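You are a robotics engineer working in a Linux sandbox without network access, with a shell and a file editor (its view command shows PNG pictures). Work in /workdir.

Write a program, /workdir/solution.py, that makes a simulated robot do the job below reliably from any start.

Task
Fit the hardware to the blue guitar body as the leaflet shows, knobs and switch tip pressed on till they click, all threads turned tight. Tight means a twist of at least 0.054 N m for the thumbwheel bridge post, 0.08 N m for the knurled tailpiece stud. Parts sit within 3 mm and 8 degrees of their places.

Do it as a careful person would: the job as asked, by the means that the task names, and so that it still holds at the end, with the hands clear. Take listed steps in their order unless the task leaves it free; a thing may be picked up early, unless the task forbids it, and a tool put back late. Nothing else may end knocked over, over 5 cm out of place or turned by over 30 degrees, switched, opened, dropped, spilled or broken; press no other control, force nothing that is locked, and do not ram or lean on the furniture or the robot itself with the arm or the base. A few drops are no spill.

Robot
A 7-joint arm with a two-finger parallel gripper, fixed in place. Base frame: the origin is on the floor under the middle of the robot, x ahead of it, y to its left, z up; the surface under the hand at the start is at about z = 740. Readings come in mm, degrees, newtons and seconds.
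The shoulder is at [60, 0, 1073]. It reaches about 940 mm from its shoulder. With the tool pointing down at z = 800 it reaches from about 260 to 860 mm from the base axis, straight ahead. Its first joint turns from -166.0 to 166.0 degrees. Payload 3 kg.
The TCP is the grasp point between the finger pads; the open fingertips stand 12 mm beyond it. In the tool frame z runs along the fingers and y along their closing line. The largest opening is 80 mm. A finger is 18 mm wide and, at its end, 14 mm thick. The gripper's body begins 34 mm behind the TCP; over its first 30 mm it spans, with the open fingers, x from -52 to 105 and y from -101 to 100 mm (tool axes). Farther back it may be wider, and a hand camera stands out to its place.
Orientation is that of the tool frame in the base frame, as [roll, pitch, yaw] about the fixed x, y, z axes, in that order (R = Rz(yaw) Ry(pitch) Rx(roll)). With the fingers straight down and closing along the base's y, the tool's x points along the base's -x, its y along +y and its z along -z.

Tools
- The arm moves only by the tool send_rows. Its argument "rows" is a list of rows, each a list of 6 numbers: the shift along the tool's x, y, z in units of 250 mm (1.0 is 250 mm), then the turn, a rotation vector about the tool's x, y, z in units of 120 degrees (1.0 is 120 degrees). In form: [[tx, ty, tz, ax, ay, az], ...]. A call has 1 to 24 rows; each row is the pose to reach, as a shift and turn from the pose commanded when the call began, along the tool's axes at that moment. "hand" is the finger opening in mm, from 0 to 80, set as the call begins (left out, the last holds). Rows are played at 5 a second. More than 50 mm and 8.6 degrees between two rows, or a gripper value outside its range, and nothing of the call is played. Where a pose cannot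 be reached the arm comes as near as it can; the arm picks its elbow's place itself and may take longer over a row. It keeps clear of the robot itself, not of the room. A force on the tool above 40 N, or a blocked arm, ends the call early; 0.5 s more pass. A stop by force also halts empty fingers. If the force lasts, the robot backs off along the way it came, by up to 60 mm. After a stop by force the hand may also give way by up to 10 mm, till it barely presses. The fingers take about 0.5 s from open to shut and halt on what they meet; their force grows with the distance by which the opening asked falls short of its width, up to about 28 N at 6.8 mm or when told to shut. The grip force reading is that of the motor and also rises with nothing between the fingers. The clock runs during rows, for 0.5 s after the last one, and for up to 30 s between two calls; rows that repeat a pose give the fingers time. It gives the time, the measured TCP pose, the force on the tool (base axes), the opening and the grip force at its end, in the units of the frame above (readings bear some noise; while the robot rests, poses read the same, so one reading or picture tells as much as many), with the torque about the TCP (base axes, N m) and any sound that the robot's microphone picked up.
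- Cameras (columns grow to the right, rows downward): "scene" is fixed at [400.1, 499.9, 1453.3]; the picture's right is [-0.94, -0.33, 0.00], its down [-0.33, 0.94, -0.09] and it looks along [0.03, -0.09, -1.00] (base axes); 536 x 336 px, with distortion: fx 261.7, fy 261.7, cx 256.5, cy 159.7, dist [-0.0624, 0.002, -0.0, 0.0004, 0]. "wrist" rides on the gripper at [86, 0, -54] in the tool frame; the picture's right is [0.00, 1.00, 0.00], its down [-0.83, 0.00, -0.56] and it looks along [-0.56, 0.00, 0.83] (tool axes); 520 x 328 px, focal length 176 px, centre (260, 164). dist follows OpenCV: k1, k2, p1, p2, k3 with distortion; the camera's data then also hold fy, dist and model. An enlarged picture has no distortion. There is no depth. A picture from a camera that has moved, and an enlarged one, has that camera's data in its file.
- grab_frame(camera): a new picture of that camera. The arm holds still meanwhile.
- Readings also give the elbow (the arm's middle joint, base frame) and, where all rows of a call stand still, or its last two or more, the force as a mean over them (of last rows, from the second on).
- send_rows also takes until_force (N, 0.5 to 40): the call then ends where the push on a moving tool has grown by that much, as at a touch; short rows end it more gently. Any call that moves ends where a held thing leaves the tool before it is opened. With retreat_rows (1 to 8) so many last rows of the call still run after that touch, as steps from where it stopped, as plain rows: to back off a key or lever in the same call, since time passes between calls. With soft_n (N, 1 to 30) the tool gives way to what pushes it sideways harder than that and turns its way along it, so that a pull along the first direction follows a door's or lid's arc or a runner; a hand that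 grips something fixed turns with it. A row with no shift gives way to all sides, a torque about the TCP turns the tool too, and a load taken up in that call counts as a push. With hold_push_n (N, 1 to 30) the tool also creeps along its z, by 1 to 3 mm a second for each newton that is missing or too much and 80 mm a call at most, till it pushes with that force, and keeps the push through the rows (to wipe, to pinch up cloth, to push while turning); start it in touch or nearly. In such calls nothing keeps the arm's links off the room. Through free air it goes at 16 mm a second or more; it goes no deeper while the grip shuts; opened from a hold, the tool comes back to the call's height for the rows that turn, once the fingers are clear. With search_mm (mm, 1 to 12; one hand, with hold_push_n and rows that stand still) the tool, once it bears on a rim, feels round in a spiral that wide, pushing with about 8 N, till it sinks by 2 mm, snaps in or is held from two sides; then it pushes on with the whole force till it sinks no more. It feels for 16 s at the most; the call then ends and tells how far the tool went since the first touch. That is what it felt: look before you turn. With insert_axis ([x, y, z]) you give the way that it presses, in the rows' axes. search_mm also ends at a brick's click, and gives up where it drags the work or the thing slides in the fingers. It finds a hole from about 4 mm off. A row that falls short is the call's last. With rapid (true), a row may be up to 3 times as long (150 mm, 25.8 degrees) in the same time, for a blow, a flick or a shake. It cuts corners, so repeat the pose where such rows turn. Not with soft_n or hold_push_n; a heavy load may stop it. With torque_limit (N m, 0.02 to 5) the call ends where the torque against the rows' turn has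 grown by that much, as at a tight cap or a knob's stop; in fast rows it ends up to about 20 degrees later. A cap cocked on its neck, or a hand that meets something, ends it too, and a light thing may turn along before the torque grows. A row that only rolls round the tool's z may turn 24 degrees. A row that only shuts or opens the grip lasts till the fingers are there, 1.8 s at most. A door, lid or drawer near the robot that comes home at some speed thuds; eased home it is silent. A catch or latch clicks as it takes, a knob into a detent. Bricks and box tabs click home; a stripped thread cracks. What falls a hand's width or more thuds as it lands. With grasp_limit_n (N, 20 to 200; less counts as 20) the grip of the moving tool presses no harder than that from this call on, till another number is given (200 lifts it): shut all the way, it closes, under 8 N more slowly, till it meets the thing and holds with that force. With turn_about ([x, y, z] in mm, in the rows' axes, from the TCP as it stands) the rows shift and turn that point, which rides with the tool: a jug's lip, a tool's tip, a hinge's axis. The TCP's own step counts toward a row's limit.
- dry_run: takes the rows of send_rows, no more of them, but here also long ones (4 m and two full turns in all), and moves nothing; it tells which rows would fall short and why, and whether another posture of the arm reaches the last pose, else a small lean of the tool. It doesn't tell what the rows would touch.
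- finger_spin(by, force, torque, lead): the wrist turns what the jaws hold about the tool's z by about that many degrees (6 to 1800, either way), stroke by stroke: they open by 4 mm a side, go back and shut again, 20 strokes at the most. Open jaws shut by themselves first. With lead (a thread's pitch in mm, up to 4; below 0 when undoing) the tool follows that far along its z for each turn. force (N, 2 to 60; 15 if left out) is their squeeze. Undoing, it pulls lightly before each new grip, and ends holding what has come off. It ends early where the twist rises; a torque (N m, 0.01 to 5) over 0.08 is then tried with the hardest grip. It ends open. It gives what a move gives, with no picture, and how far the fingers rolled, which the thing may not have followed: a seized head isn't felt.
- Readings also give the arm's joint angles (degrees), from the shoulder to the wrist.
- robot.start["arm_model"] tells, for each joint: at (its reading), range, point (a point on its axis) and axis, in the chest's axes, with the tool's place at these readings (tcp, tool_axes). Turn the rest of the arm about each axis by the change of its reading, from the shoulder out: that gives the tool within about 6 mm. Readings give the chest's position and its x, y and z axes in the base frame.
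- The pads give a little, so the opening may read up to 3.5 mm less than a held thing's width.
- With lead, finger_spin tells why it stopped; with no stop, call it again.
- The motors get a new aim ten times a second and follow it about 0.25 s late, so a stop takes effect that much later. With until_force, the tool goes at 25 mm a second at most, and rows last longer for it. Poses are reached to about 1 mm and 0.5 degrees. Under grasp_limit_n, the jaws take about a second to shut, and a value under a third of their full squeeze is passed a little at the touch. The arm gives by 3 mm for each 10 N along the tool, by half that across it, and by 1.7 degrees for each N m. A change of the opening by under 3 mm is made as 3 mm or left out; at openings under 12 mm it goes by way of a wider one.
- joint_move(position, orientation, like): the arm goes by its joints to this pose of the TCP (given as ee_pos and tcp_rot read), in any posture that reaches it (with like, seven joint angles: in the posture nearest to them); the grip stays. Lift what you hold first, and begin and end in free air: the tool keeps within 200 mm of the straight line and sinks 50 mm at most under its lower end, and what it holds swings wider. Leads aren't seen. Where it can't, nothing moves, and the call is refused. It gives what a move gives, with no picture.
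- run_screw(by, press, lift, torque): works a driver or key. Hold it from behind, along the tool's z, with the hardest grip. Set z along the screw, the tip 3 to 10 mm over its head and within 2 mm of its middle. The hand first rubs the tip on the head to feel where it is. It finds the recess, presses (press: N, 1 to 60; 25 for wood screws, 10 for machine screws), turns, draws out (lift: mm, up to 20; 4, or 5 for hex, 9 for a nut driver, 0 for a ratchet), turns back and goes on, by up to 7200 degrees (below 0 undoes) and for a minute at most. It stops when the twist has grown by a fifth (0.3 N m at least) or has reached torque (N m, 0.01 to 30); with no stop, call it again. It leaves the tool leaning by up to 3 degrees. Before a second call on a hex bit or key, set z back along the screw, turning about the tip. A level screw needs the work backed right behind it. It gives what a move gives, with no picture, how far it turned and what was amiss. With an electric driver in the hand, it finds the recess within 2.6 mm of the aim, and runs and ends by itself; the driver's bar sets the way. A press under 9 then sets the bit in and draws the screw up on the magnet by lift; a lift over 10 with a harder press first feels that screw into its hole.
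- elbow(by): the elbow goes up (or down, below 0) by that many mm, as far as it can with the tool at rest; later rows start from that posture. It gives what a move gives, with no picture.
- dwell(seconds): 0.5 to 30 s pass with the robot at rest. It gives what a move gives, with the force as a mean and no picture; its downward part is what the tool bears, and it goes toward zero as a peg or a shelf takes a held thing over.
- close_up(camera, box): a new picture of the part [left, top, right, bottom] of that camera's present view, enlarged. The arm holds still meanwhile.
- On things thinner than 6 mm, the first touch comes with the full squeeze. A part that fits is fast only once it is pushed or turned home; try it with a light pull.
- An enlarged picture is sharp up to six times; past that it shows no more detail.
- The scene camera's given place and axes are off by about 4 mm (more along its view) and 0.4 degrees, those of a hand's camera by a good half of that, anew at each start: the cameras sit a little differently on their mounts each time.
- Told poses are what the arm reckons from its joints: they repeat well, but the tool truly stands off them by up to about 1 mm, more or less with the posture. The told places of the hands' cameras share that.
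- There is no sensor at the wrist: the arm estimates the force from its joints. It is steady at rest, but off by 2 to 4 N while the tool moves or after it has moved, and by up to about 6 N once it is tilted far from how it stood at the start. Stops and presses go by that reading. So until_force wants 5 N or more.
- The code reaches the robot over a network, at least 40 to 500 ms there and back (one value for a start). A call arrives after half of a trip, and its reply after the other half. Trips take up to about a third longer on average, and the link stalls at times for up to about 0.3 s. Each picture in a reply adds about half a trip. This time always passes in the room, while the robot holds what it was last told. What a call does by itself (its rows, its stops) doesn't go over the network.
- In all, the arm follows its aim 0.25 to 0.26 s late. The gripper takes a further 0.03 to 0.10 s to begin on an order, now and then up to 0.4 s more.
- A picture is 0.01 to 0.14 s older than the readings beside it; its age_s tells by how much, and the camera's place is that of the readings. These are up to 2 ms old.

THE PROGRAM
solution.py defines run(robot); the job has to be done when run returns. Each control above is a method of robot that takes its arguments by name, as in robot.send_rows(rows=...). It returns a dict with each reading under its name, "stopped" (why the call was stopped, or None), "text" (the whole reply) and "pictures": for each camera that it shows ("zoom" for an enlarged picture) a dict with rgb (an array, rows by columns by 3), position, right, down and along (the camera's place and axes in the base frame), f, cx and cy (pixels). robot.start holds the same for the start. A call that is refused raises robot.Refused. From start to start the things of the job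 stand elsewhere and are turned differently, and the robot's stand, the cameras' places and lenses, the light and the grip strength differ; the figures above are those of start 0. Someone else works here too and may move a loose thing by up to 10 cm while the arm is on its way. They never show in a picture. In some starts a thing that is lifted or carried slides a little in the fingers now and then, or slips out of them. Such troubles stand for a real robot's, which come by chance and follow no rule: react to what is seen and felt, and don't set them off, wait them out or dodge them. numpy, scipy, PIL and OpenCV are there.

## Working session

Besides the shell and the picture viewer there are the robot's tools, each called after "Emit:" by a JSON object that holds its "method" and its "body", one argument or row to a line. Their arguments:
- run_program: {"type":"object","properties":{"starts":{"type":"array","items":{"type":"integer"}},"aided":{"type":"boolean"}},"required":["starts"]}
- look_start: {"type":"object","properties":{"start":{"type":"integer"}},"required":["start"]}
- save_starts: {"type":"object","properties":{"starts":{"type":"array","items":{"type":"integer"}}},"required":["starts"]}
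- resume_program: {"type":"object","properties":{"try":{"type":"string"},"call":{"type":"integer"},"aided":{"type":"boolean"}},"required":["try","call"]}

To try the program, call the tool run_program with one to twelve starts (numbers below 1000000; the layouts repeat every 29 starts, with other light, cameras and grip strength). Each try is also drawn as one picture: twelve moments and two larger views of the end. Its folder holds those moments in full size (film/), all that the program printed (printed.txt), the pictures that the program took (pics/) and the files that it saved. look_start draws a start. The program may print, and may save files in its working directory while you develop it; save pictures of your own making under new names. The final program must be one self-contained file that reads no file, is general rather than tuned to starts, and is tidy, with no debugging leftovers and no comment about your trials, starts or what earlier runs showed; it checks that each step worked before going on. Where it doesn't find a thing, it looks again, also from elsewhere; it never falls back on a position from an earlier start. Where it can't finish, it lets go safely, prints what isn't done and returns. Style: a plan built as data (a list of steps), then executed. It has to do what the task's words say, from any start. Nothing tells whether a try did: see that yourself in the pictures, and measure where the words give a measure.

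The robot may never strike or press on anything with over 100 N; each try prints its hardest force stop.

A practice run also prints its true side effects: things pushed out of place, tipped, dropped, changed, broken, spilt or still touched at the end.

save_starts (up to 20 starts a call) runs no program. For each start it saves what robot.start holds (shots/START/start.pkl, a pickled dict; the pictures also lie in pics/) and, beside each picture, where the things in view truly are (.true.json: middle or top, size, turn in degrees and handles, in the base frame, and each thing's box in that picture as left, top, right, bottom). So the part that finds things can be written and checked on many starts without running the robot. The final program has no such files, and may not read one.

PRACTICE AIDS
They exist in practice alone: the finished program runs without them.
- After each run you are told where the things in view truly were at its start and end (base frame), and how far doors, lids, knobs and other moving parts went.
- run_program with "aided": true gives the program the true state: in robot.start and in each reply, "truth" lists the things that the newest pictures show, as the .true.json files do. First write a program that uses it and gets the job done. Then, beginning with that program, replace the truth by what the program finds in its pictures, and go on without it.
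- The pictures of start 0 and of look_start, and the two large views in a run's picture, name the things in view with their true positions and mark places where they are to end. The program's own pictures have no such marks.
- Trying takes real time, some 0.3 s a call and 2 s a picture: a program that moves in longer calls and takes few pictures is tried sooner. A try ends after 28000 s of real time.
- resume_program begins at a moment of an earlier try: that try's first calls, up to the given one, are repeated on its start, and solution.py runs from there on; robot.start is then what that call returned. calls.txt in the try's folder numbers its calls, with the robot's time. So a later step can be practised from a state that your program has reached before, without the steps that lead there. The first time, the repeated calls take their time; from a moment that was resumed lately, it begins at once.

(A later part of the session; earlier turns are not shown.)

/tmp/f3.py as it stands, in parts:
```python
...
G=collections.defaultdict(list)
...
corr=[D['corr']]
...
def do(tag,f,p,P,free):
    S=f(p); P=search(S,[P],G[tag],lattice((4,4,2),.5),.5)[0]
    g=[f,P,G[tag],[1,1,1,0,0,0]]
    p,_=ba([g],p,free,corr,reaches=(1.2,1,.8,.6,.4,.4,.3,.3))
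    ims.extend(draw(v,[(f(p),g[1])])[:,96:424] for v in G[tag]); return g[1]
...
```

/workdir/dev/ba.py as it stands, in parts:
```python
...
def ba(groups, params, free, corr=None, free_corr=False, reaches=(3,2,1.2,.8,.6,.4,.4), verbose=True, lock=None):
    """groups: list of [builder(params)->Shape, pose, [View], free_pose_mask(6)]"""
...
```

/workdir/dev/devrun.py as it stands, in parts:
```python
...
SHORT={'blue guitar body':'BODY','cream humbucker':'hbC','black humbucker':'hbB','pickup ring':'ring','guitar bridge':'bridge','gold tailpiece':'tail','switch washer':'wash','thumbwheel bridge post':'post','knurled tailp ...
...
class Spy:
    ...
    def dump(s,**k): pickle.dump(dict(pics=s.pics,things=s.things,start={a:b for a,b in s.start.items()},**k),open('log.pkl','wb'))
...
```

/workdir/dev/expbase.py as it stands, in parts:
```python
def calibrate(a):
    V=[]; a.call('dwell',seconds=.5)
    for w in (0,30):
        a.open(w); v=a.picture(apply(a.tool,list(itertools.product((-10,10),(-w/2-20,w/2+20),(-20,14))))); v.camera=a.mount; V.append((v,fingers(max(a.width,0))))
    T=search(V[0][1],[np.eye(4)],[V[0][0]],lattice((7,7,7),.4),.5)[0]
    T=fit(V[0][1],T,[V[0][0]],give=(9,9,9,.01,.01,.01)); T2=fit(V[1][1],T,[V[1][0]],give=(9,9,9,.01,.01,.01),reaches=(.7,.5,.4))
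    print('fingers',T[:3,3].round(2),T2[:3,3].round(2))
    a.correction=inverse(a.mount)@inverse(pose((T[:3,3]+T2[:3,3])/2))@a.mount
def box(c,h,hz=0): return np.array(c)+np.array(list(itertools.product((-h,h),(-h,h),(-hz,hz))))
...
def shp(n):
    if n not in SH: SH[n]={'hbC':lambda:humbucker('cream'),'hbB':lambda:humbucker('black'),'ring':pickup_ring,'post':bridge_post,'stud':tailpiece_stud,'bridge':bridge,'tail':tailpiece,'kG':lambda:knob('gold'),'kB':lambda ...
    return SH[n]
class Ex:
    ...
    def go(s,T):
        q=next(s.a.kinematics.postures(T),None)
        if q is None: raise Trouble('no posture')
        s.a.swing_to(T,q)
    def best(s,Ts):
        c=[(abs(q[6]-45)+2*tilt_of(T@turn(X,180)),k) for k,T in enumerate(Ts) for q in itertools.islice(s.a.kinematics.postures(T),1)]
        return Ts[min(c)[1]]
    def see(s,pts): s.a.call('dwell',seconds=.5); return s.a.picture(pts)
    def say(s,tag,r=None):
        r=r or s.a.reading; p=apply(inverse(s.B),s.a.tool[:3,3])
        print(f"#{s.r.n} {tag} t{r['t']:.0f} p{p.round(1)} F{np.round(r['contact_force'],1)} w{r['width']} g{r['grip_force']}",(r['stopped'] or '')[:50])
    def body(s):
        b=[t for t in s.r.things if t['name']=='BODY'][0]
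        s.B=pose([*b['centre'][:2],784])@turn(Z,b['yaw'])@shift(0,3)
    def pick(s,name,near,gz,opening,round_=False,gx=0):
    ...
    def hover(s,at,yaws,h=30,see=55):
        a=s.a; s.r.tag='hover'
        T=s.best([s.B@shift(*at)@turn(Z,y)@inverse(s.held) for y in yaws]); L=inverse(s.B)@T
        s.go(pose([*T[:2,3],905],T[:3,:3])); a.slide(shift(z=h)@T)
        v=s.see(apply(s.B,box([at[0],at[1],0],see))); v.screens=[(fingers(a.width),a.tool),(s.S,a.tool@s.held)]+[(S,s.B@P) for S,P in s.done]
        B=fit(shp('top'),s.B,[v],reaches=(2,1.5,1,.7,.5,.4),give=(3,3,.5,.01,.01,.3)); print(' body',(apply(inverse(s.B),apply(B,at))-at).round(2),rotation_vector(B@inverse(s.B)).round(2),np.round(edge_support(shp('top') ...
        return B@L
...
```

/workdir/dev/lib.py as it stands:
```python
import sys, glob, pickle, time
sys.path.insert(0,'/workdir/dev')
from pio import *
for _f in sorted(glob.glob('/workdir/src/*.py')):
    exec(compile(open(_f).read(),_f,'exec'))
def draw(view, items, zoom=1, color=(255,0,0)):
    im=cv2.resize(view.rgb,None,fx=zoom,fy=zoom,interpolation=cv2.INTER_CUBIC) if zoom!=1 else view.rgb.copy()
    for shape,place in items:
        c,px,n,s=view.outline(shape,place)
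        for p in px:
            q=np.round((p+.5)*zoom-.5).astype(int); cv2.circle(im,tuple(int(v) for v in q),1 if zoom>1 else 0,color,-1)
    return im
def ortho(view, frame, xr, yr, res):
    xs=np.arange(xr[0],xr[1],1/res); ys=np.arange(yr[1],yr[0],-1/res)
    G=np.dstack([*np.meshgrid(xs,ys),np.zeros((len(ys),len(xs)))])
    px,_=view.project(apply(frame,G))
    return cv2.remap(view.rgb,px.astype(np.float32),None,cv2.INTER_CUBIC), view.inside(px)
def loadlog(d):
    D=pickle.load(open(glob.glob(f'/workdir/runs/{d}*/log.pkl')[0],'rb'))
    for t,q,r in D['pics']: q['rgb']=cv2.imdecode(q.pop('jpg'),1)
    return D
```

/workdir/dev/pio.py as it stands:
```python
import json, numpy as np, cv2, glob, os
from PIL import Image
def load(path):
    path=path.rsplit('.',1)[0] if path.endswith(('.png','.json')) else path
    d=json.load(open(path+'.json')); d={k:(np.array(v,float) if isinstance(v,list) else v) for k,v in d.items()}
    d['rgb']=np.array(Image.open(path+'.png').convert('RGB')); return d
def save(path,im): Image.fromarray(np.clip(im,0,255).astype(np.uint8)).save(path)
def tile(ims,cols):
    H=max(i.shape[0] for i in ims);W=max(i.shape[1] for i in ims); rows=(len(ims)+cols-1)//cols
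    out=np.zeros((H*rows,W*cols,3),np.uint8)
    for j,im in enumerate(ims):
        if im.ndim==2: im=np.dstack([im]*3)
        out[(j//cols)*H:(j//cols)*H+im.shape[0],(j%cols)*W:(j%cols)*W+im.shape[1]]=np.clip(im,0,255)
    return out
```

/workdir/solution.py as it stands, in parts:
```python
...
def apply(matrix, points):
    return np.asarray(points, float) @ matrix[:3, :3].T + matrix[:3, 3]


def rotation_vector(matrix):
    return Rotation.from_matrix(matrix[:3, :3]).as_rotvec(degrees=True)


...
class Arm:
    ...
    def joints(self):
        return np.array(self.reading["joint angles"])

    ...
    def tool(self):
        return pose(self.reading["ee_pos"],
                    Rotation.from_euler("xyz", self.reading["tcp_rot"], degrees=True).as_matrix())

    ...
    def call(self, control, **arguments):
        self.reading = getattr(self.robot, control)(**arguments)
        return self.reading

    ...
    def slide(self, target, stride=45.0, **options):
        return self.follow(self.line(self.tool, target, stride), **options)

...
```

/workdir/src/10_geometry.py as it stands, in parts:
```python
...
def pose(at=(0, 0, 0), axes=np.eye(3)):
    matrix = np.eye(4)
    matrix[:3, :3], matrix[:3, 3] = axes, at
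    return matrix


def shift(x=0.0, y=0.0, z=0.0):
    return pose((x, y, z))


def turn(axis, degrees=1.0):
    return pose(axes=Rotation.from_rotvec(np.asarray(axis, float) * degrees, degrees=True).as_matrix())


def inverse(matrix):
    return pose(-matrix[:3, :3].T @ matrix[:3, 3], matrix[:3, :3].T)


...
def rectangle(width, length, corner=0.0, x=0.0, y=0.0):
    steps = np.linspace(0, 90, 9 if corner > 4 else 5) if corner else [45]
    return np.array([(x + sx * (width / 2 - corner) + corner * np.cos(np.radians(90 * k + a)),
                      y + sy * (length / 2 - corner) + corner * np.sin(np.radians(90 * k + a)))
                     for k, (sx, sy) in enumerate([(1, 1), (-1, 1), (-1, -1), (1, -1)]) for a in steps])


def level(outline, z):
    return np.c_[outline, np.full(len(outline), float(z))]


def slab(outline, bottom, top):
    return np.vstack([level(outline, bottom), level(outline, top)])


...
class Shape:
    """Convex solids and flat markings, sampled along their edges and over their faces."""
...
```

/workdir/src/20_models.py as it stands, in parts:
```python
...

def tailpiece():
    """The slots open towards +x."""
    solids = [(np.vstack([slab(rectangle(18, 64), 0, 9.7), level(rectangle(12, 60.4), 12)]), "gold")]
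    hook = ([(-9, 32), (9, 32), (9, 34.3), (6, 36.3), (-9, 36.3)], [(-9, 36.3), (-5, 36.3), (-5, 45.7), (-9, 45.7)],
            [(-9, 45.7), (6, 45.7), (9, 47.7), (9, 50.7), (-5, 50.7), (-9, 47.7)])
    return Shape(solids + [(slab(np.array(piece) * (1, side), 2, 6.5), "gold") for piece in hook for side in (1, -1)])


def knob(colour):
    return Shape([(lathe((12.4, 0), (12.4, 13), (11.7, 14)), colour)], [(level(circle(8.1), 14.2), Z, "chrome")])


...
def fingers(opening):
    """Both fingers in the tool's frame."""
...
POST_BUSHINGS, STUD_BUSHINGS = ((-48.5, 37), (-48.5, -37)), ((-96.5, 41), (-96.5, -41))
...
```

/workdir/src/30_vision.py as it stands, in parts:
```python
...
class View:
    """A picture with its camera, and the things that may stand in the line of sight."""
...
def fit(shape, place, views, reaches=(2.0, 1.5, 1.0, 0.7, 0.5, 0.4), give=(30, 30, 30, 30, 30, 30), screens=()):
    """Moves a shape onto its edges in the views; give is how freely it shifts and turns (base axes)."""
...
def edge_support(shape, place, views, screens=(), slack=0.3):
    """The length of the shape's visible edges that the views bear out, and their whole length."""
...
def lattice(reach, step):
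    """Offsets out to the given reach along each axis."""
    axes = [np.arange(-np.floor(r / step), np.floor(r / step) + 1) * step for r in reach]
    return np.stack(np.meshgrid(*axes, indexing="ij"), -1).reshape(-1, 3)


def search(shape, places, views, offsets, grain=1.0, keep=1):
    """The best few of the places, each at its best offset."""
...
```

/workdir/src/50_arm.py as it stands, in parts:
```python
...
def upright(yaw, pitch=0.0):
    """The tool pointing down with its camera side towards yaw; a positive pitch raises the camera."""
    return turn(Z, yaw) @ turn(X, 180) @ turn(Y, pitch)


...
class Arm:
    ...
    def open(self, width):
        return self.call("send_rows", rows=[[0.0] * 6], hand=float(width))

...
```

```bash
cd /workdir; for s in 4 14; do echo == $s; grep -v "mean force: \[[^]]*\]\( | stops so far[^|]*\)\?$" runs/011_start$s/printed.txt | grep -v "^   \[[0-9]* [a-z_]*\] stops so far" | grep -v "^$" | grep -v shut | sed 's/stopped in row.*/STOP/; s/| stops so far.*//' | cut -c1-330 | head -105; done
```

```text
== 4
fingers [-1.47 -0.82 -0.77] [-1.69 -0.88 -0.57]
B [457.58 390.02 782.76]
   [17 send_rows] out of reach, approached as far as the arm can: row 2 (row 2: the arm is stretched; short by 10.0 mm and 0.0 degrees)
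stud at [233.6 725.5 747.2] tilt 0.5 [189. 255.]
 held [ 0.1  0.1 24.8] -> [-0.5  0.2 24.7] [0.1 0.3 0. ] [105. 133.]
 body [ 0.22  0.12 -0.01] [-0.   -0.    0.03] [ 73. 104.]
#33 down t34 p[-97.2  40.2  24. ] F[-3.4  0.7 -0.1] w13.6 g29.6 STOP
#34 push t36 p[-97.2  40.2  24. ] F[-5.9  0.2  6. ] w13.6 g29.9 
   [35 finger_spin] mean force: [-0.7, -0.95, -1.08] | fingers rolled: 990.0 | strokes: 7
#35 spin t95 p[-97.5  40.3  21. ] F[-0.4 -0.8 -0.8] w23.8 g0.0 
   truth [421.0, 489.0, 791.0] -10.0 0 [780.0, 803.0]
   [37 finger_spin] mean force: [-1.6, -0.19, -1.37] | fingers rolled: 1080.0 | strokes: 7
#37 spin t162 p[-97.3  40.5  16.5] F[-1.6 -0.6 -1.7] w24.1 g0.0 
   truth [421.0, 489.0, 788.0] -8.0 0 [776.0, 799.0]
   [39 finger_spin] mean force: [-0.33, -1.14, -2.71] | fingers rolled: 63.0 | strokes: 3 | stopped: the twist at the wrist rose to the torque asked for
#39 again t189 p[-96.6  40.4  17. ] F[-0.3 -1.2 -2.6] w22.8 g0.1 the twist at the wrist rose to the torque asked fo
   truth [421.0, 489.0, 787.0] -99.0 0 [776.0, 799.0]
#41 open t190 p[-96.7  40.3  17. ] F[-0.2 -1.1 -2.7] w29.7 g0.0 
stud at [160.2 459.  738.9] tilt 0.9 [179. 242.]
 held [-0.2  0.  23.6] -> [-0.8  0.2 23.4] [ 0.3  0.6 -0. ] [113. 147.]
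 body [ 0.28 -0.61 -0.03] [-0.   -0.    0.05] [ 82. 112.]
#67 down t217 p[-97.2 -42.   22.5] F[-0.5  0.   0.2] w14.0 g30.5 STOP
#68 push t219 p[-97.1 -41.9  22.5] F[-3.3 -3.5  5.7] w14.0 g30.2 
   [69 finger_spin] mean force: [-2.15, -0.23, -1.24] | fingers rolled: 1000.0 | strokes: 7
#69 spin t277 p[-96.2 -41.4  21.8] F[-2.  -0.4 -0.8] w23.1 g0.0 
   truth [362.0, 432.0, 894.0] -18.0 1 [883.0, 906.0]
   [71 finger_spin] mean force: [-0.34, -0.68, -1.13] | fingers rolled: 1080.0 | strokes: 7
#71 spin t344 p[-97.3 -41.4  19.8] F[ 0.  -0.8 -1. ] w24.1 g0.0 
   truth [362.0, 432.0, 894.0] -18.0 1 [883.0, 906.0]
   [73 finger_spin] mean force: [-0.19, 0.28, -1.07] | fingers rolled: 90.0 | strokes: 2
#73 again t365 p[-96.2 -42.   19.2] F[-0.3  0.2 -1. ] w22.8 g0.1 
   truth [362.0, 432.0, 894.0] -18.0 1 [883.0, 906.0]
#75 open t366 p[-96.2 -42.   19.2] F[-0.4  0.2 -0.7] w29.7 g0.0 
post at [157.7 597.3 747.9] tilt 0.2 [175. 224.]
 held [ 0.1  0.2 25.8] -> [ 0.2 -0.  25.9] [ 0.2 -0.  -0. ] [52. 75.]
 body [-0.72  0.11 -0.06] [-0.   -0.    0.19] [ 91. 121.]
#101 down t393 p[-48.4  36.9  24.5] F[-2.7  0.5 -0.7] w3.1 g30.3 STOP
#102 push t395 p[-48.4  36.6  22.1] F[-5.7 -2.5  4.6] w3.1 g30.1 
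   [103 finger_spin] mean force: [-1.09, -0.95, -2.15] | fingers rolled: 1180.0 | strokes: 8
#103 spin t463 p[-48.   36.6  20.7] F[-1.  -1.  -2.2] w9.8 g0.1 
   truth [451.0, 451.0, 800.0] -154.0 0 [787.0, 812.0]
   [105 finger_spin] mean force: [-1.13, 0.26, -1.55] | fingers rolled: 960.0 | strokes: 8
#105 spin t534 p[-48.6  36.5  21.9] F[-1.4  0.2 -1.4] w8.4 g0.1 
   truth [451.0, 451.0, 800.0] -154.0 0 [787.0, 812.0]
   [107 finger_spin] mean force: [-2.4, 0.8, -0.48] | fingers rolled: 90.0 | strokes: 2
#107 again t544 p[-48.6  36.1  21.7] F[-2.3  0.5  0.1] w10.1 g0.1 
   truth [451.0, 451.0, 800.0] -154.0 0 [787.0, 812.0]
#109 open t545 p[-48.6  36.1  21.7] F[-2.2  0.6  0. ] w30.1 g0.0 
post at [121.1 529.8 747.2] tilt 0.4 [175. 222.]
 held [-0.  -0.4 25.7] -> [-0.2 -0.1 25.5] [0.1 0.3 0. ] [45. 69.]
 body [ 0.35 -0.31 -0.27] [-0.    0.    0.06] [115. 150.]
#135 down t573 p[-48.6 -37.   23.2] F[-2.2 -0.5 -0.7] w3.1 g30.0 STOP
#136 push t575 p[-48.6 -37.   23.2] F[-3.4 -2.8  5.9] w3.1 g30.4 
   [137 finger_spin] mean force: [-1.75, 0.45, -0.82] | fingers rolled: 1180.0 | strokes: 8
#137 spin t642 p[-48.6 -37.   21.7] F[-2.   0.3 -0.7] w9.8 g0.2 
   truth [397.0, 400.0, 790.0] 173.0 0 [778.0, 802.0]
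   [139 finger_spin] mean force: [-0.61, 0.23, -2.38] | fingers rolled: 1080.0 | strokes: 7
#139 spin t709 p[-49.7 -38.   23.9] F[-0.8 -0.1 -2.2] w9.8 g0.0 
   truth [397.0, 400.0, 789.0] -70.0 0 [777.0, 801.0]
   [141 finger_spin] mean force: [-0.39, 0.68, 0.2] | fingers rolled: 90.0 | strokes: 2
#141 again t730 p[-48.5 -38.   24.1] F[-0.1  0.8  0.4] w9.4 g0.0 
   truth [397.0, 400.0, 798.0] -93.0 2 [785.0, 810.0]
#143 open t731 p[-48.5 -38.   24.1] F[-0.5  0.8  0.3] w30.4 g0.0 
bridge at [272.6 606.4 752.2] tilt 7.7 [ 845. 1378.]
 held [-0.3  0.2 15.9] -> [-1.   0.1 15.9] [-0.1 -0.1  0.2] [338. 560.]
 body [-1.01 -1.47  1.41] [ 0.   -0.    0.01] [220. 252.]
#169 down t762 p[-48.1  -0.4  19.4] F[-0.4 -0.8 -0.8] w12.9 g29.7 STOP
#170 open t763 p[-48.7  -1.4  19.4] F[-1.   0.2 -1.5] w19.9 g0.0 
   [180 send_rows] out of reach, approached as far as the arm can: row 2 (row 2: the arm is stretched; short by 21.0 mm and 0.0 degrees)
tail at [289.8 721.7 748. ] tilt 9.4 [ 482. 1129.]
 held [ 0.2 -0.4 15.1] -> [-0.4  0.2 15.3] [-0.1 -0.6 -0.6] [241. 516.]
 body [1.96 0.42 0.  ] [ 0.   -0.   -0.02] [13. 19.]
#196 down t792 p[-115.8    1.    16.1] F[-0.7 -0.2 -3.5] w17.5 g30.5 
#197 slid t796 p[-97.6  -0.4  15.2] F[-2.6  0.2 -2.1] w17.5 g30.0 STOP
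#198 open t797 p[-97.6  -0.4  15.2] F[-1.8 -0.3 -2. ] w24.5 g0.0 
kG at [353.7 661.  747.7] tilt 1.1 [333. 471.]
 held [ 0.   0.  14.1] -> [ 0.4 -0.  14.1] [0.2 0.4 0. ] [158. 200.]
 body [-1.51 -0.15 -0.14] [ 0.   -0.   -0.02] [ 69. 119.]
#224 down t827 p[-46.6 -81.4  24.7] F[-1.2 -1.8 -1.5] w23.8 g29.6 STOP
#225 push t829 p[-46.7 -81.4  24.5] F[-3.5 -4.7  8.4] w23.8 g29.5 
   [226 send_rows] mean force: [-4.3, -4.62, 11.68] | heard: snap
#226 push t831 p[-46.6 -81.9  15.8] F[-4.6 -4.2 14.9] w23.8 g30.2 
#227 push t833 p[-46.6 -81.8  15.8] F[-6.7 -7.7 24.2] w23.8 g30.1 
#228 open t835 p[-46.5 -82.   15.7] F[-1.6 -0.1 -1.3] w32.9 g0.0 
kB at [181.6 540.7 747.8] tilt 0.8 [356. 474.]
 held [-0.3 -0.4 14.3] -> [-0.3  0.  13.8] [ 1.1  0.2 -0. ] [167. 210.]
 body [ 0.18 -0.05 -0.12] [-0. -0.  0.] [ 73. 110.]
#254 down t861 p[-118.5  -82.7   16.6] F[-1.4 -0.4 -1.1] w23.8 g30.0 STOP
#255 push t864 p[-118.9  -82.    16.4] F[-1.3 -2.2  9.7] w23.8 g29.6 
   [256 send_rows] mean force: [-2.96, -4.27, 14.94] | heard: snap
#256 push t866 p[-118.9  -82.2   15.6] F[-3.2 -4.4 14.9] w23.8 g30.4 
#257 push t868 p[-118.9  -82.2   15.6] F[-5.9 -7.9 23.1] w24.1 g30.1 
#258 open t870 p[-118.9  -82.2   15.5] F[-1.   0.1 -2. ] w32.9 g0.1 
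wash at [593.1  88.9 756.3] tilt 0.8 [313. 341.]
 held [ 0.3  0.2 10.2] -> [ 0.4 -0.4 10.1] [ 1.2 -0.2 -0. ] [138. 178.]
 body [-0.55  0.03 -0.05] [-0.    0.    0.01] [ 97. 133.]
#284 down t899 p[138.6  92.4  11.9] F[-1.9 -0.2  2.4] w32.5 g30.0 
#285 open t900 p[138.5  92.4  11.9] F[-1.2  0.2 -1.5] w40.6 g0.3 
tip [620.  -3. 758.]
tip at [619.4  -4.7 748.6] tilt 2.1 [ 57. 134.]
 held [ 0.2 -1.1 16.8] -> [ 0.6 -2.2 16.8] [-0. -0.  0.] [ 4. 29.]
 body [-0.16 -0.03 -0.04] [-0.  0.  0.] [ 64. 113.]
#314 down t937 p[138.3  94.6  29.8] F[-0.5  0.4  0.4] w3.8 g0.7 STOP
#315 push t939 p[138.1  94.9  29.8] F[-4.9 -2.1 11.3] w4.5 g1.5 
#316 push t941 p[137.9  95.   29.6] F[-7.4 -3.7 16.9] w4.9 g3.1 
== 14
fingers [ 2.09  0.81 -0.01] [1.93 0.78 0.18]
B [492.86   1.01 784.02]
stud at [436.4 257.7 749.3] tilt 2.0 [153. 217.]
 held [ 0.  -0.6 25.1] -> [-0.1 -0.3 24.9] [ 0.6  0.4 -0. ] [111. 146.]
 body [ 0.04  0.58 -0.07] [-0.  0.  0.] [ 76. 106.]
#33 down t34 p[-96.6  40.8  24. ] F[-0.2  0.7  0.9] w13.9 g28.3 STOP
#34 push t36 p[-96.6  40.8  24. ] F[-2.   0.2  5.4] w13.9 g27.7 
   [35 finger_spin] mean force: [0.57, -0.27, -0.39] | fingers rolled: 1180.0 | strokes: 8
#35 spin t103 p[-96.6  40.8  22.3] F[ 0.4 -0.4 -0.1] w24.1 g0.1 
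   truth [534.0, 98.0, 799.0] 0.0 0 [787.0, 811.0]
   [37 finger_spin] mean force: [-0.02, -0.14, 0.51] | fingers rolled: 1080.0 | strokes: 7
#37 spin t171 p[-97.   40.5  20.1] F[0.  0.2 0.3] w24.1 g0.1 
   truth [534.0, 98.0, 799.0] 0.0 0 [787.0, 811.0]
   [39 finger_spin] mean force: [0.6, 0.63, 0.24] | fingers rolled: 2.0 | strokes: 2 | stopped: the twist at the wrist rose to the torque asked for
#39 again t189 p[-96.8  40.7  20.2] F[0.6 0.6 0.2] w22.9 g0.0 the twist at the wrist rose to the torque asked fo
   truth [534.0, 98.0, 799.0] 0.0 0 [787.0, 811.0]
#41 open t191 p[-96.9  40.7  20.2] F[0.6 0.6 0.2] w29.9 g0.1 
stud at [346.2 258.1 740.2] tilt 0.3 [164. 237.]
 held [-0.4  0.3 23.7] -> [-0.6 -0.5 23.9] [0.8 0.  0. ] [104. 140.]
 body [-0.57 -0.13 -0.04] [-0.    0.    0.05] [ 82. 112.]
#67 down t219 p[-96.8 -42.   23.1] F[-2.2  0.8  1.9] w13.7 g28.0 STOP
#68 push t221 p[-96.8 -42.   23. ] F[-1.6  0.2  3.5] w13.7 g28.5 
   [69 finger_spin] mean force: [-0.24, -0.58, 0.55] | fingers rolled: 1180.0 | strokes: 8
#69 spin t289 p[-96.4 -41.5  18.7] F[-0.1 -0.5  0.7] w22.9 g0.0 
   truth [451.0, 97.0, 791.0] -166.0 0 [779.0, 802.0]
   [71 finger_spin] mean force: [-0.32, 0.63, 0.36] | fingers rolled: 1080.0 | strokes: 7
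#71 spin t357 p[-96.  -42.   15.4] F[-0.3  0.7  0.3] w23.6 g0.0 
   truth [451.0, 97.0, 787.0] -67.0 0 [776.0, 799.0]
   [73 finger_spin] mean force: [-0.45, 0.25, 0.4] | fingers rolled: 90.0 | strokes: 2
#73 again t379 p[-96.5 -41.8  15.4] F[-0.2  0.2  0.5] w22.3 g0.0 
   truth [451.0, 97.0, 787.0] -75.0 0 [775.0, 799.0]
#75 open t380 p[-96.5 -41.8  15.4] F[-0.2  0.2  0.4] w30.4 g0.1 
post at [615.8 319.4 748.9] tilt 0.2 [178. 220.]
 held [ 0.7  0.5 25.5] -> [ 0.3  0.1 25.5] [ 0.   0.1 -0. ] [48. 69.]
 body [ 0.33 -0.06 -0.1 ] [-0.   -0.    0.09] [ 92. 126.]
#101 down t411 p[-48.2  36.9  22.2] F[-1.5  0.7  1.1] w3.1 g28.5 STOP
#102 push t413 p[-48.2  36.9  22.2] F[-3.   0.5  5.5] w3.1 g27.6 
   [103 finger_spin] mean force: [-1.73, -0.31, 0.83] | fingers rolled: 1190.0 | strokes: 8
#103 spin t481 p[-48.9  36.5  20. ] F[-1.8 -0.5  1. ] w10.1 g0.1 
   truth [530.0, 50.0, 799.0] -75.0 0 [787.0, 811.0]
   [105 finger_spin] mean force: [-0.53, 0.63, 0.11] | fingers rolled: 1080.0 | strokes: 7
#105 spin t548 p[-48.1  36.4  20.1] F[-0.5  0.6 -0.2] w10.1 g0.1 
   truth [530.0, 50.0, 799.0] -75.0 0 [787.0, 811.0]
   [107 finger_spin] mean force: [-0.39, 0.08, -0.05] | fingers rolled: 90.0 | strokes: 2
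#107 again t569 p[-48.4  36.2  19.8] F[-0.4  0.1  0. ] w9.7 g0.1 
   truth [530.0, 50.0, 799.0] -75.0 0 [787.0, 811.0]
#109 open t570 p[-48.4  36.2  19.8] F[-0.5  0.2  0. ] w29.7 g0.1 
post at [617.5 321.3 748.2] tilt 0.8 [  7. 221.]
 held [ 0.6 -0.4 25.3] -> [ 0.7 -1.1 25.3] [ 0. -0. -0.] [ 2. 56.]
 body [-0.52 -0.85 -0.19] [0.   0.   0.12] [106. 133.]
#135 down t601 p[-48.7 -36.   14.7] F[-1.1  1.3  0.4] w0.0 g20.5 
#136 push t603 p[-48.9 -35.7  12.7] F[-1.6  1.1  6.2] w0.0 g21.2 
   truth [529.0, 50.0, 789.0] -54.0 0 [777.0, 801.0]
   truth [529.0, 50.0, 789.0] -54.0 0 [777.0, 801.0]
   truth [529.0, 50.0, 789.0] -54.0 0 [777.0, 801.0]
#143 open t612 p[-49.5 -36.5  13. ] F[0.3 0.2 0.2] w30.1 g0.0 
bridge at [463.7 344.  756.1] tilt 2.7 [ 681. 1191.]
 held [-0.4 -0.2 16. ] -> [-0.8  0.1 15.9] [ 0.2  0.  -0.3] [364. 565.]
 body [ 0.23 -0.32  0.73] [ 0.   -0.   -0.05] [209. 282.]
#169 down t643 p[-48.5  -0.5  19.7] F[0.6 0.4 1.7] w13.1 g27.6 STOP
#170 open t644 p[-48.9  -1.7  19.9] F[-0.2  0.3  1.3] w20.2 g0.1 
tail at [599.9 378.4 751.7] tilt 18.1 [ 453. 1199.]
 held [ 0.1 -0.8 14.2] -> [ 0.4 -0.3 14. ] [-0.1 -0.4 -0. ] [182. 498.]
 body [-0.56  1.38 -0.03] [-0.   -0.   -0.04] [21. 34.]
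#196 down t678 p[-115.8   -0.2   16.4] F[ 1.7 -0.9  3.4] w17.5 g28.3 
#197 slid t680 p[-110.1   -0.7   15.4] F[0.2 0.7 0.3] w17.5 g28.5 STOP
#198 open t681 p[-110.1   -0.6   14.3] F[-0.2 -0.2  1.4] w24.5 g0.0 
kG at [347.2 415.3 740.4] tilt 0.7 [301. 462.]
 held [ 1.6 -0.3 20.6] -> [ 1.9 -0.  21. ] [ 0.2  0.3 -0. ] [172. 213.]
 body [ 0.38 -1.24 -0.12] [-0.   -0.    0.01] [ 72. 115.]
#224 down t713 p[-45.8 -80.1  32. ] F[0.9 0.7 1. ] w23.6 g28.2 STOP
#225 push t715 p[-45.6 -79.8  31.5] F[-1.3 -0.3  9.4] w23.6 g28.1 
   [226 send_rows] mean force: [-3.99, 0.38, 11.73] | heard: snap 
#226 push t717 p[-46.  -80.7  22.7] F[-5.3  0.5 15.3] w23.6 g27.8 
#227 push t720 p[-46.  -80.6  22.3] F[-9.2  0.8 23.3] w23.6 g28.0 
#228 open t721 p[-46.  -80.7  22.2] F[0.3 0.1 0.1] w33.7 g0.1 
kB at [381. 332. 749.] tilt 0.2 [339. 466.]
 held [ 0.3  0.2 14.6] -> [ 0.6 -0.2 14.6] [ 0.3  0.3 -0. ] [181. 219.]
 body [ 0.12  0.4  -0.1 ] [-0.   -0.   -0.01] [ 74. 111.]
#254 down t750 p[-118.7  -81.3   18. ] F[0.5 0.  1.2] w24.1 g27.8 STOP
#255 push t752 p[-118.6  -81.2   17.7] F[-2.6 -1.2 10.7] w24.1 g28.1 
#256 push t754 p[-118.6  -81.2   17.5] F[-4.  -1.7 16. ] w24.1 g28.7 
   [257 send_rows] mean force: [-6.05, -2.46, 22.52] | heard: snap 
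#257 push t756 p[-118.6  -81.5   16.4] F[-6.3 -2.5 23.8] w24.1 g28.2 
#258 open t758 p[-118.6  -81.5   16.4] F[ 0.1 -0.2  1.5] w33.1 g0.0 
wash at [ 369.9 -284.   757. ] tilt 1.2 [285. 341.]
 held [ 0.4 -0.1 11. ] -> [ 0.7  0.2 10.7] [ 0.5 -0.1 -0. ] [128. 169.]
 body [ 0.47 -1.12  0.08] [-0.   -0.   -0.03] [102. 134.]
#284 down t788 p[139.   92.   12.4] F[-1.5  1.1  5.7] w32.0 g27.8 
#285 open t790 p[138.9  92.1  12.5] F[-0.4  0.3  1.5] w41.2 g0.1 
tip [ 637. -288.  758.]
tip at [ 639.6 -288.5  740.1] tilt 0.4 [104. 134.]
 held [-0.2 -0.7 14.8] -> [-1.1  0.1 14.5] [-0.1  0.4  0. ] [38. 46.]
 body [-0.16  0.18  0.01] [0.   0.   0.01] [ 66. 113.]
#314 down t825 p[138.2  92.   29.9] F[ 0.5 -0.4  4.1] w9.2 g28.5 STOP
#315 push t827 p[138.2  91.8  27.8] F[ 0.9 -1.4  9. ] w9.2 g28.5 
   [316 send_rows] mean force: [-1.32, 0.2, 13.17] | heard: snap 
#316 push t829 p[138.3  92.   22.2] F[-3.1  1.1 16.8] w9.2 g27.7 
#317 push t831 p[138.9  92.2  17.4] F[-3.5  0.  19. ] w9.2 g28.3 
#318 open t833 p[138.9  92.   17.8] F[ 0.6 -0.3  0.7] w20.2 g0.1 
```

```bash
cd /workdir
cat > /tmp/a.py <<'E'
exec(open('/workdir/dev/lib.py').read())
ims=[]
for r in('011_start4','011_start14'):
    D=loadlog(r); P=D['pics']; k=[i for i,p in enumerate(P) if p[0]=='picktail'][0]
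    ims+=[P[i][1]['rgb'] for i in (k-1,k+1,k+2,k+3,k+4)]+[[p for p in P if p[0]=='picktip'][1][1]['rgb']]
save('/tmp/o.png',tile(ims,3))
E
python3 /tmp/a.py
```

```text
(no output)
```

View /tmp/o.png

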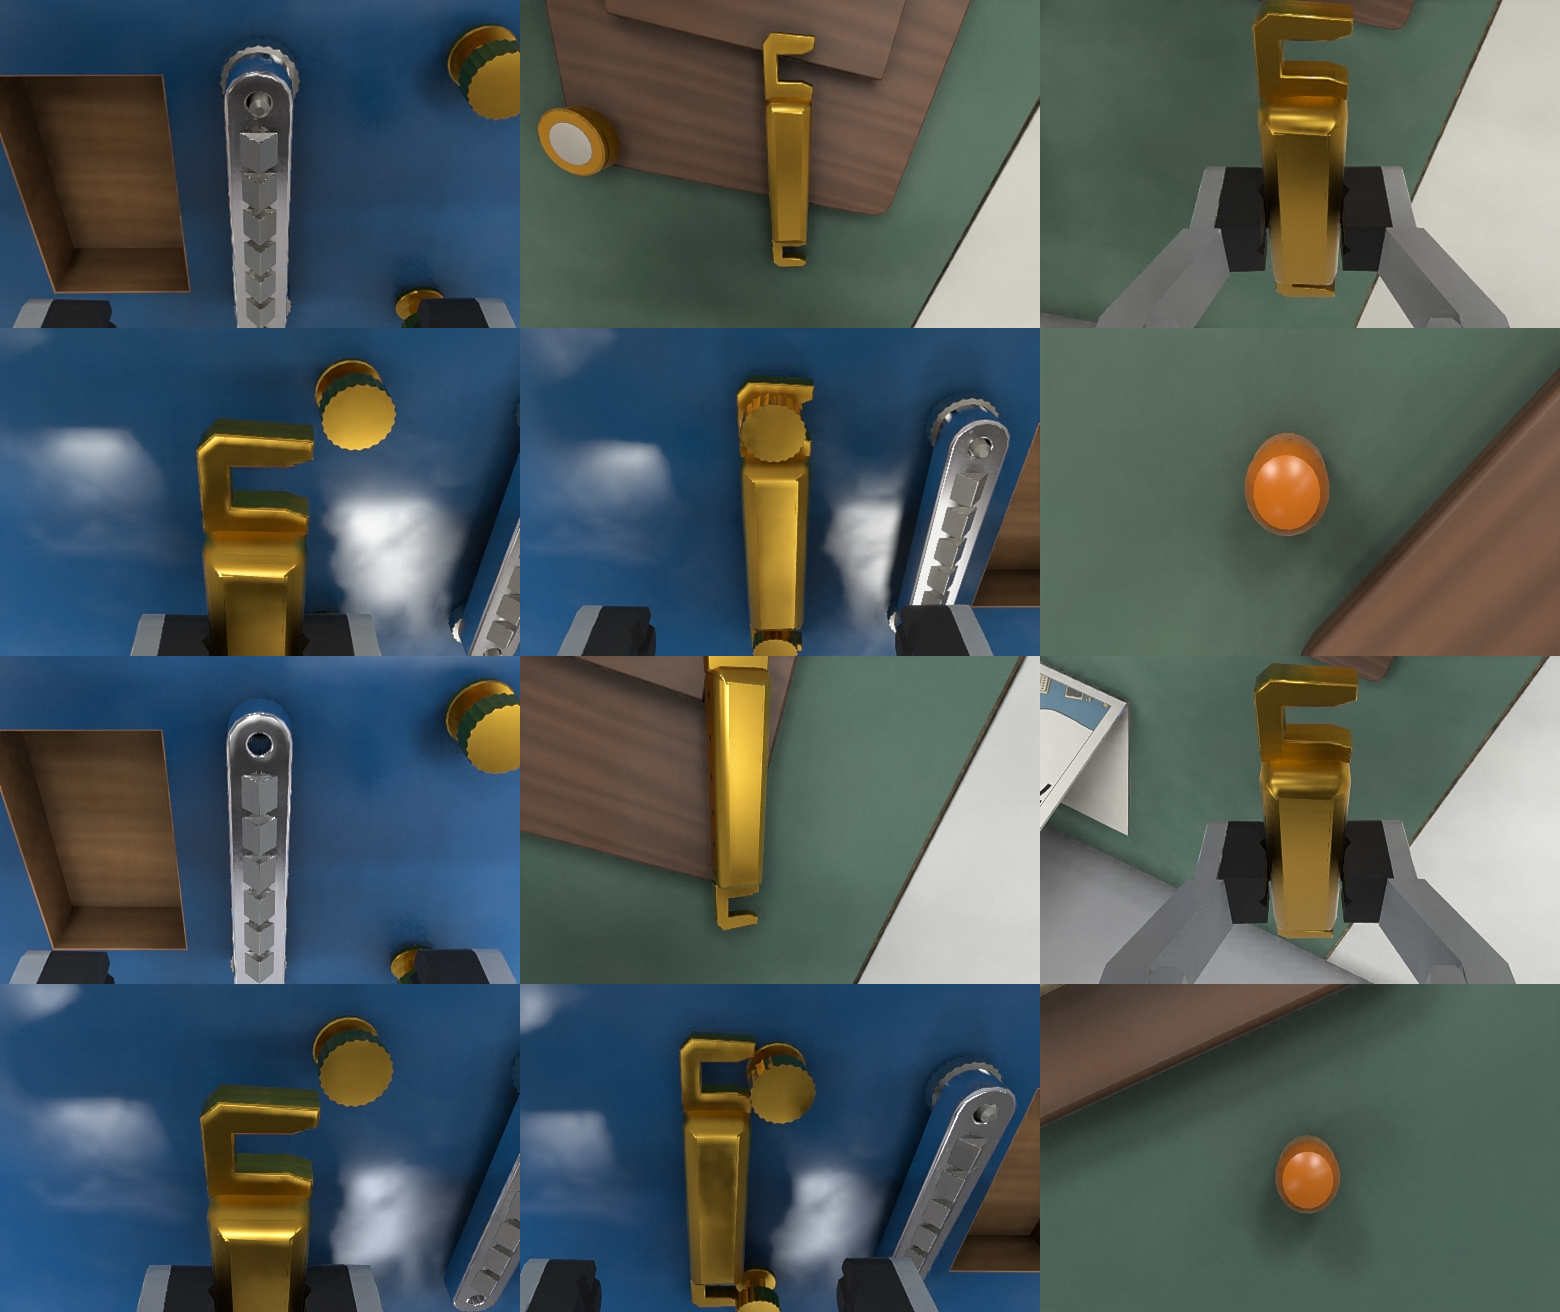

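```bash
cd /workdir && cat > /tmp/f4.py <<'E'
exec(open('/tmp/f3.py').read().split("P=do(")[0])
def tp(p):
    solids = [(np.vstack([slab(rectangle(p['w'], 2*p['l']), 0, p['h']), level(rectangle(p['wt'], 2*p['lt']), p['ht'])]), "gold")]
    a,b,c,d,e,l=p['a'],p['b'],p['c'],p['d'],p['e'],p['l']
    hook = ([(-9, l), (9, l), (9, a-p['k']), (p['f'], a), (-9, a)], [(-9, a), (d, a), (d, b), (-9, b)],
            [(-9, b), (p['f'], b), (9, b+p['k']), (9, c), (e, c), (-9, c-3)])
    return Shape(solids + [(slab(np.array(piece) * (1, side), p['z0'], p['z1']), "gold") for piece in hook for side in (1, -1)])
for z0,z1 in((0.3,5),(2,6.5)):
    p=dict(w=18,l=32,h=9.7,wt=12,lt=30.2,ht=12,a=36.3,b=45.7,c=50.7,d=-5,e=-5,z0=z0,z1=z1,k=1.5,f=6)
    t=[t for t in D['things'] if t['name']=='tail'][0]; S=tp(p)
    P=search(S,[pose(t['centre'])@turn(Z,t['yaw']+k)@turn(X,a)@pose(-S.centre) for k in(0,180) for a in(9,-9)],G['tail'],lattice((4,4,3),1),1)[0]; P=fit(S,P,G['tail'])
    g=[[tp,P,G['tail'],[1]*6]]; cs=[corr[0]]
    for r in('011_start4','011_start14'):
        E=loadlog(r); cs.append(E['corr'])
        for tag,q,rd in E['pics']:
            if tag=='heldtail':
                v=View(q,E['corr']); v.cid=len(cs)-1; T=pose(rd['ee_pos'],Rotation.from_euler('xyz',rd['tcp_rot'],degrees=True).as_matrix()); v.screens=[(fingers(rd['width']),T)]
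                P=search(S,[T@inverse(shift(0,0,14.5)@upright(y)) for y in(90,270)],[v],lattice((2,2,1),.5),.5)[0]; P=fit(S,P,[v],give=(2,2,2,2,2,2))
                g.append([tp,P,[v],[1]*6])
    p,_=ba(g,p,list(p),cs,reaches=(1,.8,.6,.4,.4,.3,.3)); print([np.round(edge_support(tp(p),x[1],x[2])) for x in g])
    ims+=[draw(v,[(tp(p),x[1])],2)[:500,300:800] for x in g for v in x[2][-1:]]
save('/tmp/o.png',tile(ims,3))
E
python3 /tmp/f4.py
```

```text
{'w': 17.48, 'l': 31.58, 'h': 9.31, 'wt': 12.37, 'lt': 30.02, 'ht': 11.93, 'a': 36.77, 'b': 45.06, 'c': 50.37, 'd': -4.53, 'e': -6.07, 'z0': 0.46, 'z1': 5.21, 'k': 1.45, 'f': 5.68}
rms [0.15 0.14 0.12 0.13 0.09 0.1 ]
 pose [212.96 757.68 747.34] yaw -31.00 tilt 8.51
 pose [288.89 722.37 890.74] yaw 147.01 tilt 9.37
 pose [596.83 378.65 893.32] yaw 105.21 tilt 13.50
[array([1264., 2492.]), array([236., 490.]), array([199., 457.])]
{'w': 17.55, 'l': 31.79, 'h': 9.18, 'wt': 12.28, 'lt': 30.35, 'ht': 11.84, 'a': 36.71, 'b': 45.06, 'c': 50.41, 'd': -4.8, 'e': -6.4, 'z0': 0.77, 'z1': 5.69, 'k': 1.58, 'f': 5.87}
rms [0.15 0.17 0.13 0.15 0.09 0.1 ]
 pose [212.76 757.52 747.45] yaw -31.13 tilt 8.39
 pose [289.35 723.13 889.76] yaw 147.00 tilt 8.31
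 pose [597.49 378.47 892.24] yaw 105.53 tilt 14.58
[array([1216., 2515.]), array([252., 493.]), array([192., 476.])]
```

View /tmp/o.png

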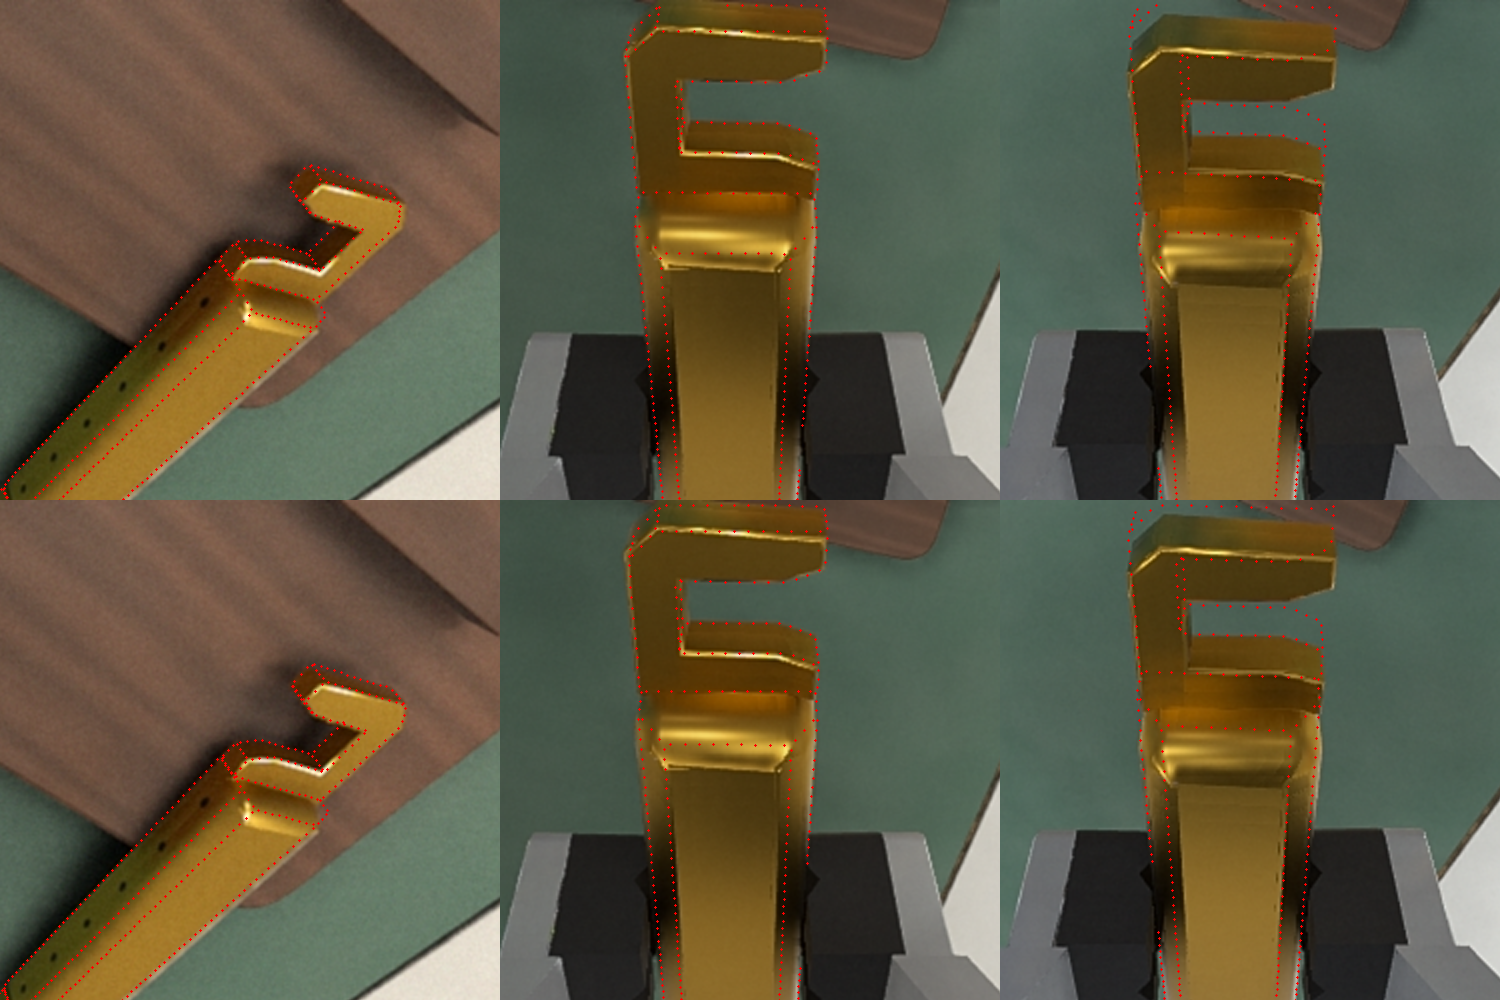

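```bash
cd /workdir && python3 - <<'E'
s=open('src/20_models.py').read()
a=s.index('def tailpiece():'); b=s.index('def knob(')
s=s[:a]+'''def tailpiece():
    """The slots open towards +x."""
    bar = np.vstack([slab(rectangle(17.7, 63.4), 0, 8), level(rectangle(16.6, 63), 10), level(rectangle(14, 62), 11.4),
                     level(rectangle(10, 60), 12)])
    hook = ([(-8.9, 31.7), (8.9, 31.7), (8.9, 35.3), (5.7, 36.8), (-8.9, 36.8)],
            [(-8.9, 36.8), (-4.6, 36.8), (-4.6, 45.1), (-8.9, 45.1)],
            [(-8.9, 45.1), (5.7, 45.1), (8.9, 46.6), (8.9, 50.5), (-6.2, 50.5), (-8.9, 47.5)])
    return Shape([(bar, "gold")] + [(slab(np.array(piece) * (1, side), 0, 5.3), "gold") for piece in hook for side in (1, -1)])


'''+s[b:]
open('src/20_models.py','w').write(s)
s=open('dev/devrun.py').read()
s=s.replace("USUAL={","USUAL={'mean force','stops so far',")
open('dev/devrun.py','w').write(s)
s=open('dev/expbase.py').read()
s=s.replace("abs(q[6]-45)","abs(q[6]+45)")
open('dev/expbase.py','w').write(s)
E
cat > dev/exp4.py <<'E'
def run(robot):
    e=Ex(robot); a=e.a; e.body(); e.done=[]
    def yaw(nm,xy):
        c=apply(e.B,[*xy,0]); L=robot.close_up(camera='wrist',box=[160,60,360,200])['truth']; L=[t for t in L if SHORT.get(t['name'])==nm and np.linalg.norm(t['centre'][:2]-c[:2])<9]
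        return (L[0]['centre'][2],L[0]['yaw'],L[0]['tilt']) if L else None
    def roll(T,deg,step=23.5,**k):
        n=int(np.ceil(abs(deg)/step)); return a.call('send_rows',rows=[[0,0,0,0,0,deg*j/n/120] for j in range(1,n+1)],**k)
    def tq(n=4): return np.round([a.call('dwell',seconds=.5)['torque'][2] for _ in range(n)],2)
    try:
        e.go(e.B@shift(-40,0,120)@upright(270)); calibrate(a); a.open(80)
        V=[e.see(apply(e.B,box([-20,0,0],90)))]; a.slide(a.tool@shift(-80,0,0)); V.append(e.see(apply(e.B,box([-20,0,0],90))))
        e.B=fit(shp('top'),e.B,V,reaches=(4,3,2,1,.5,.4),give=(9,9,9,.01,.01,3)); print('B',e.B[:3,3].round(2))
        nm,xy='post',POST_BUSHINGS[0]
        e.pick(nm,None,25.5,26,True); at=np.array([*xy,0.]); T=e.hover(at,range(0,360,15),h=20,see=25)
        T=T@turn(Z,-190-a.joints[6]); e.go(shift(z=15)@T); print(a.joints)
        a.slide(shift(z=3)@T); a.slide(shift(z=-10)@T,1,until_force=6); e.say('down')
        r=a.call('send_rows',rows=[[0.]*6]*6,hold_push_n=5); e.say('push'); q0=a.joints; T0=a.tool
        for k in range(11):
            r=roll(None,280); q1=a.joints; p1=apply(inverse(e.B),a.tool[:3,3]).round(1); F=r['contact_force']; tz=r['torque'][2]; a.open(12); r2=roll(None,-280)
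            z=max(apply(inverse(e.B),T0[:3,3])[2]-.62*(k+1),20.5); T1=pose([*T0[:2,3],e.B[2,3]+z],T0[:3,:3]); a.slide(T1)
            print(k,r['t'],q1.round(),p1,F,tz,r['stopped'] or '',yaw(nm,xy)); a.open(0)
        a.open(22); G=e.B@shift(*xy,13.6)@upright(0); G=e.best([G,G@turn(Z,180)]); e.go(shift(z=15)@G); a.slide(G,3,until_force=6); e.say('wheel'); print('free',tq(), roll(None,45,5,torque_limit=.03)['stopped'],roll(None,-45,5,torque_limit=.02)['stopped'])
        for lim in (.03,.03,.05,.05,.08):
            a.slide(G@turn(Z,-22)); a.open(0); t0=tq(2); T0=a.tool; r=roll(None,45,3,torque_limit=lim); ang=rotation_vector(inverse(T0)@a.tool)[2]
            print('lim',lim,'w',r['width'],'rolled %.1f'%ang,t0,tq(),(r['stopped'] or '')[:90]); a.open(22); print('  ',yaw(nm,xy))
        for t in(.06,.08,.1,.13,.17,.25):
            a.slide(G); r=a.call('finger_spin',by=20,force=60,torque=t,lead=.8); print('spin',t,r['t'],rotation_vector(inverse(G)@a.tool)[2].round(1),yaw(nm,xy))
    finally: e.r.dump(corr=a.correction,B=e.B); print('.'*2000)
E
cat src/*.py dev/devrun.py dev/expbase.py dev/exp4.py > solution.py
```

```text
(no output)
```

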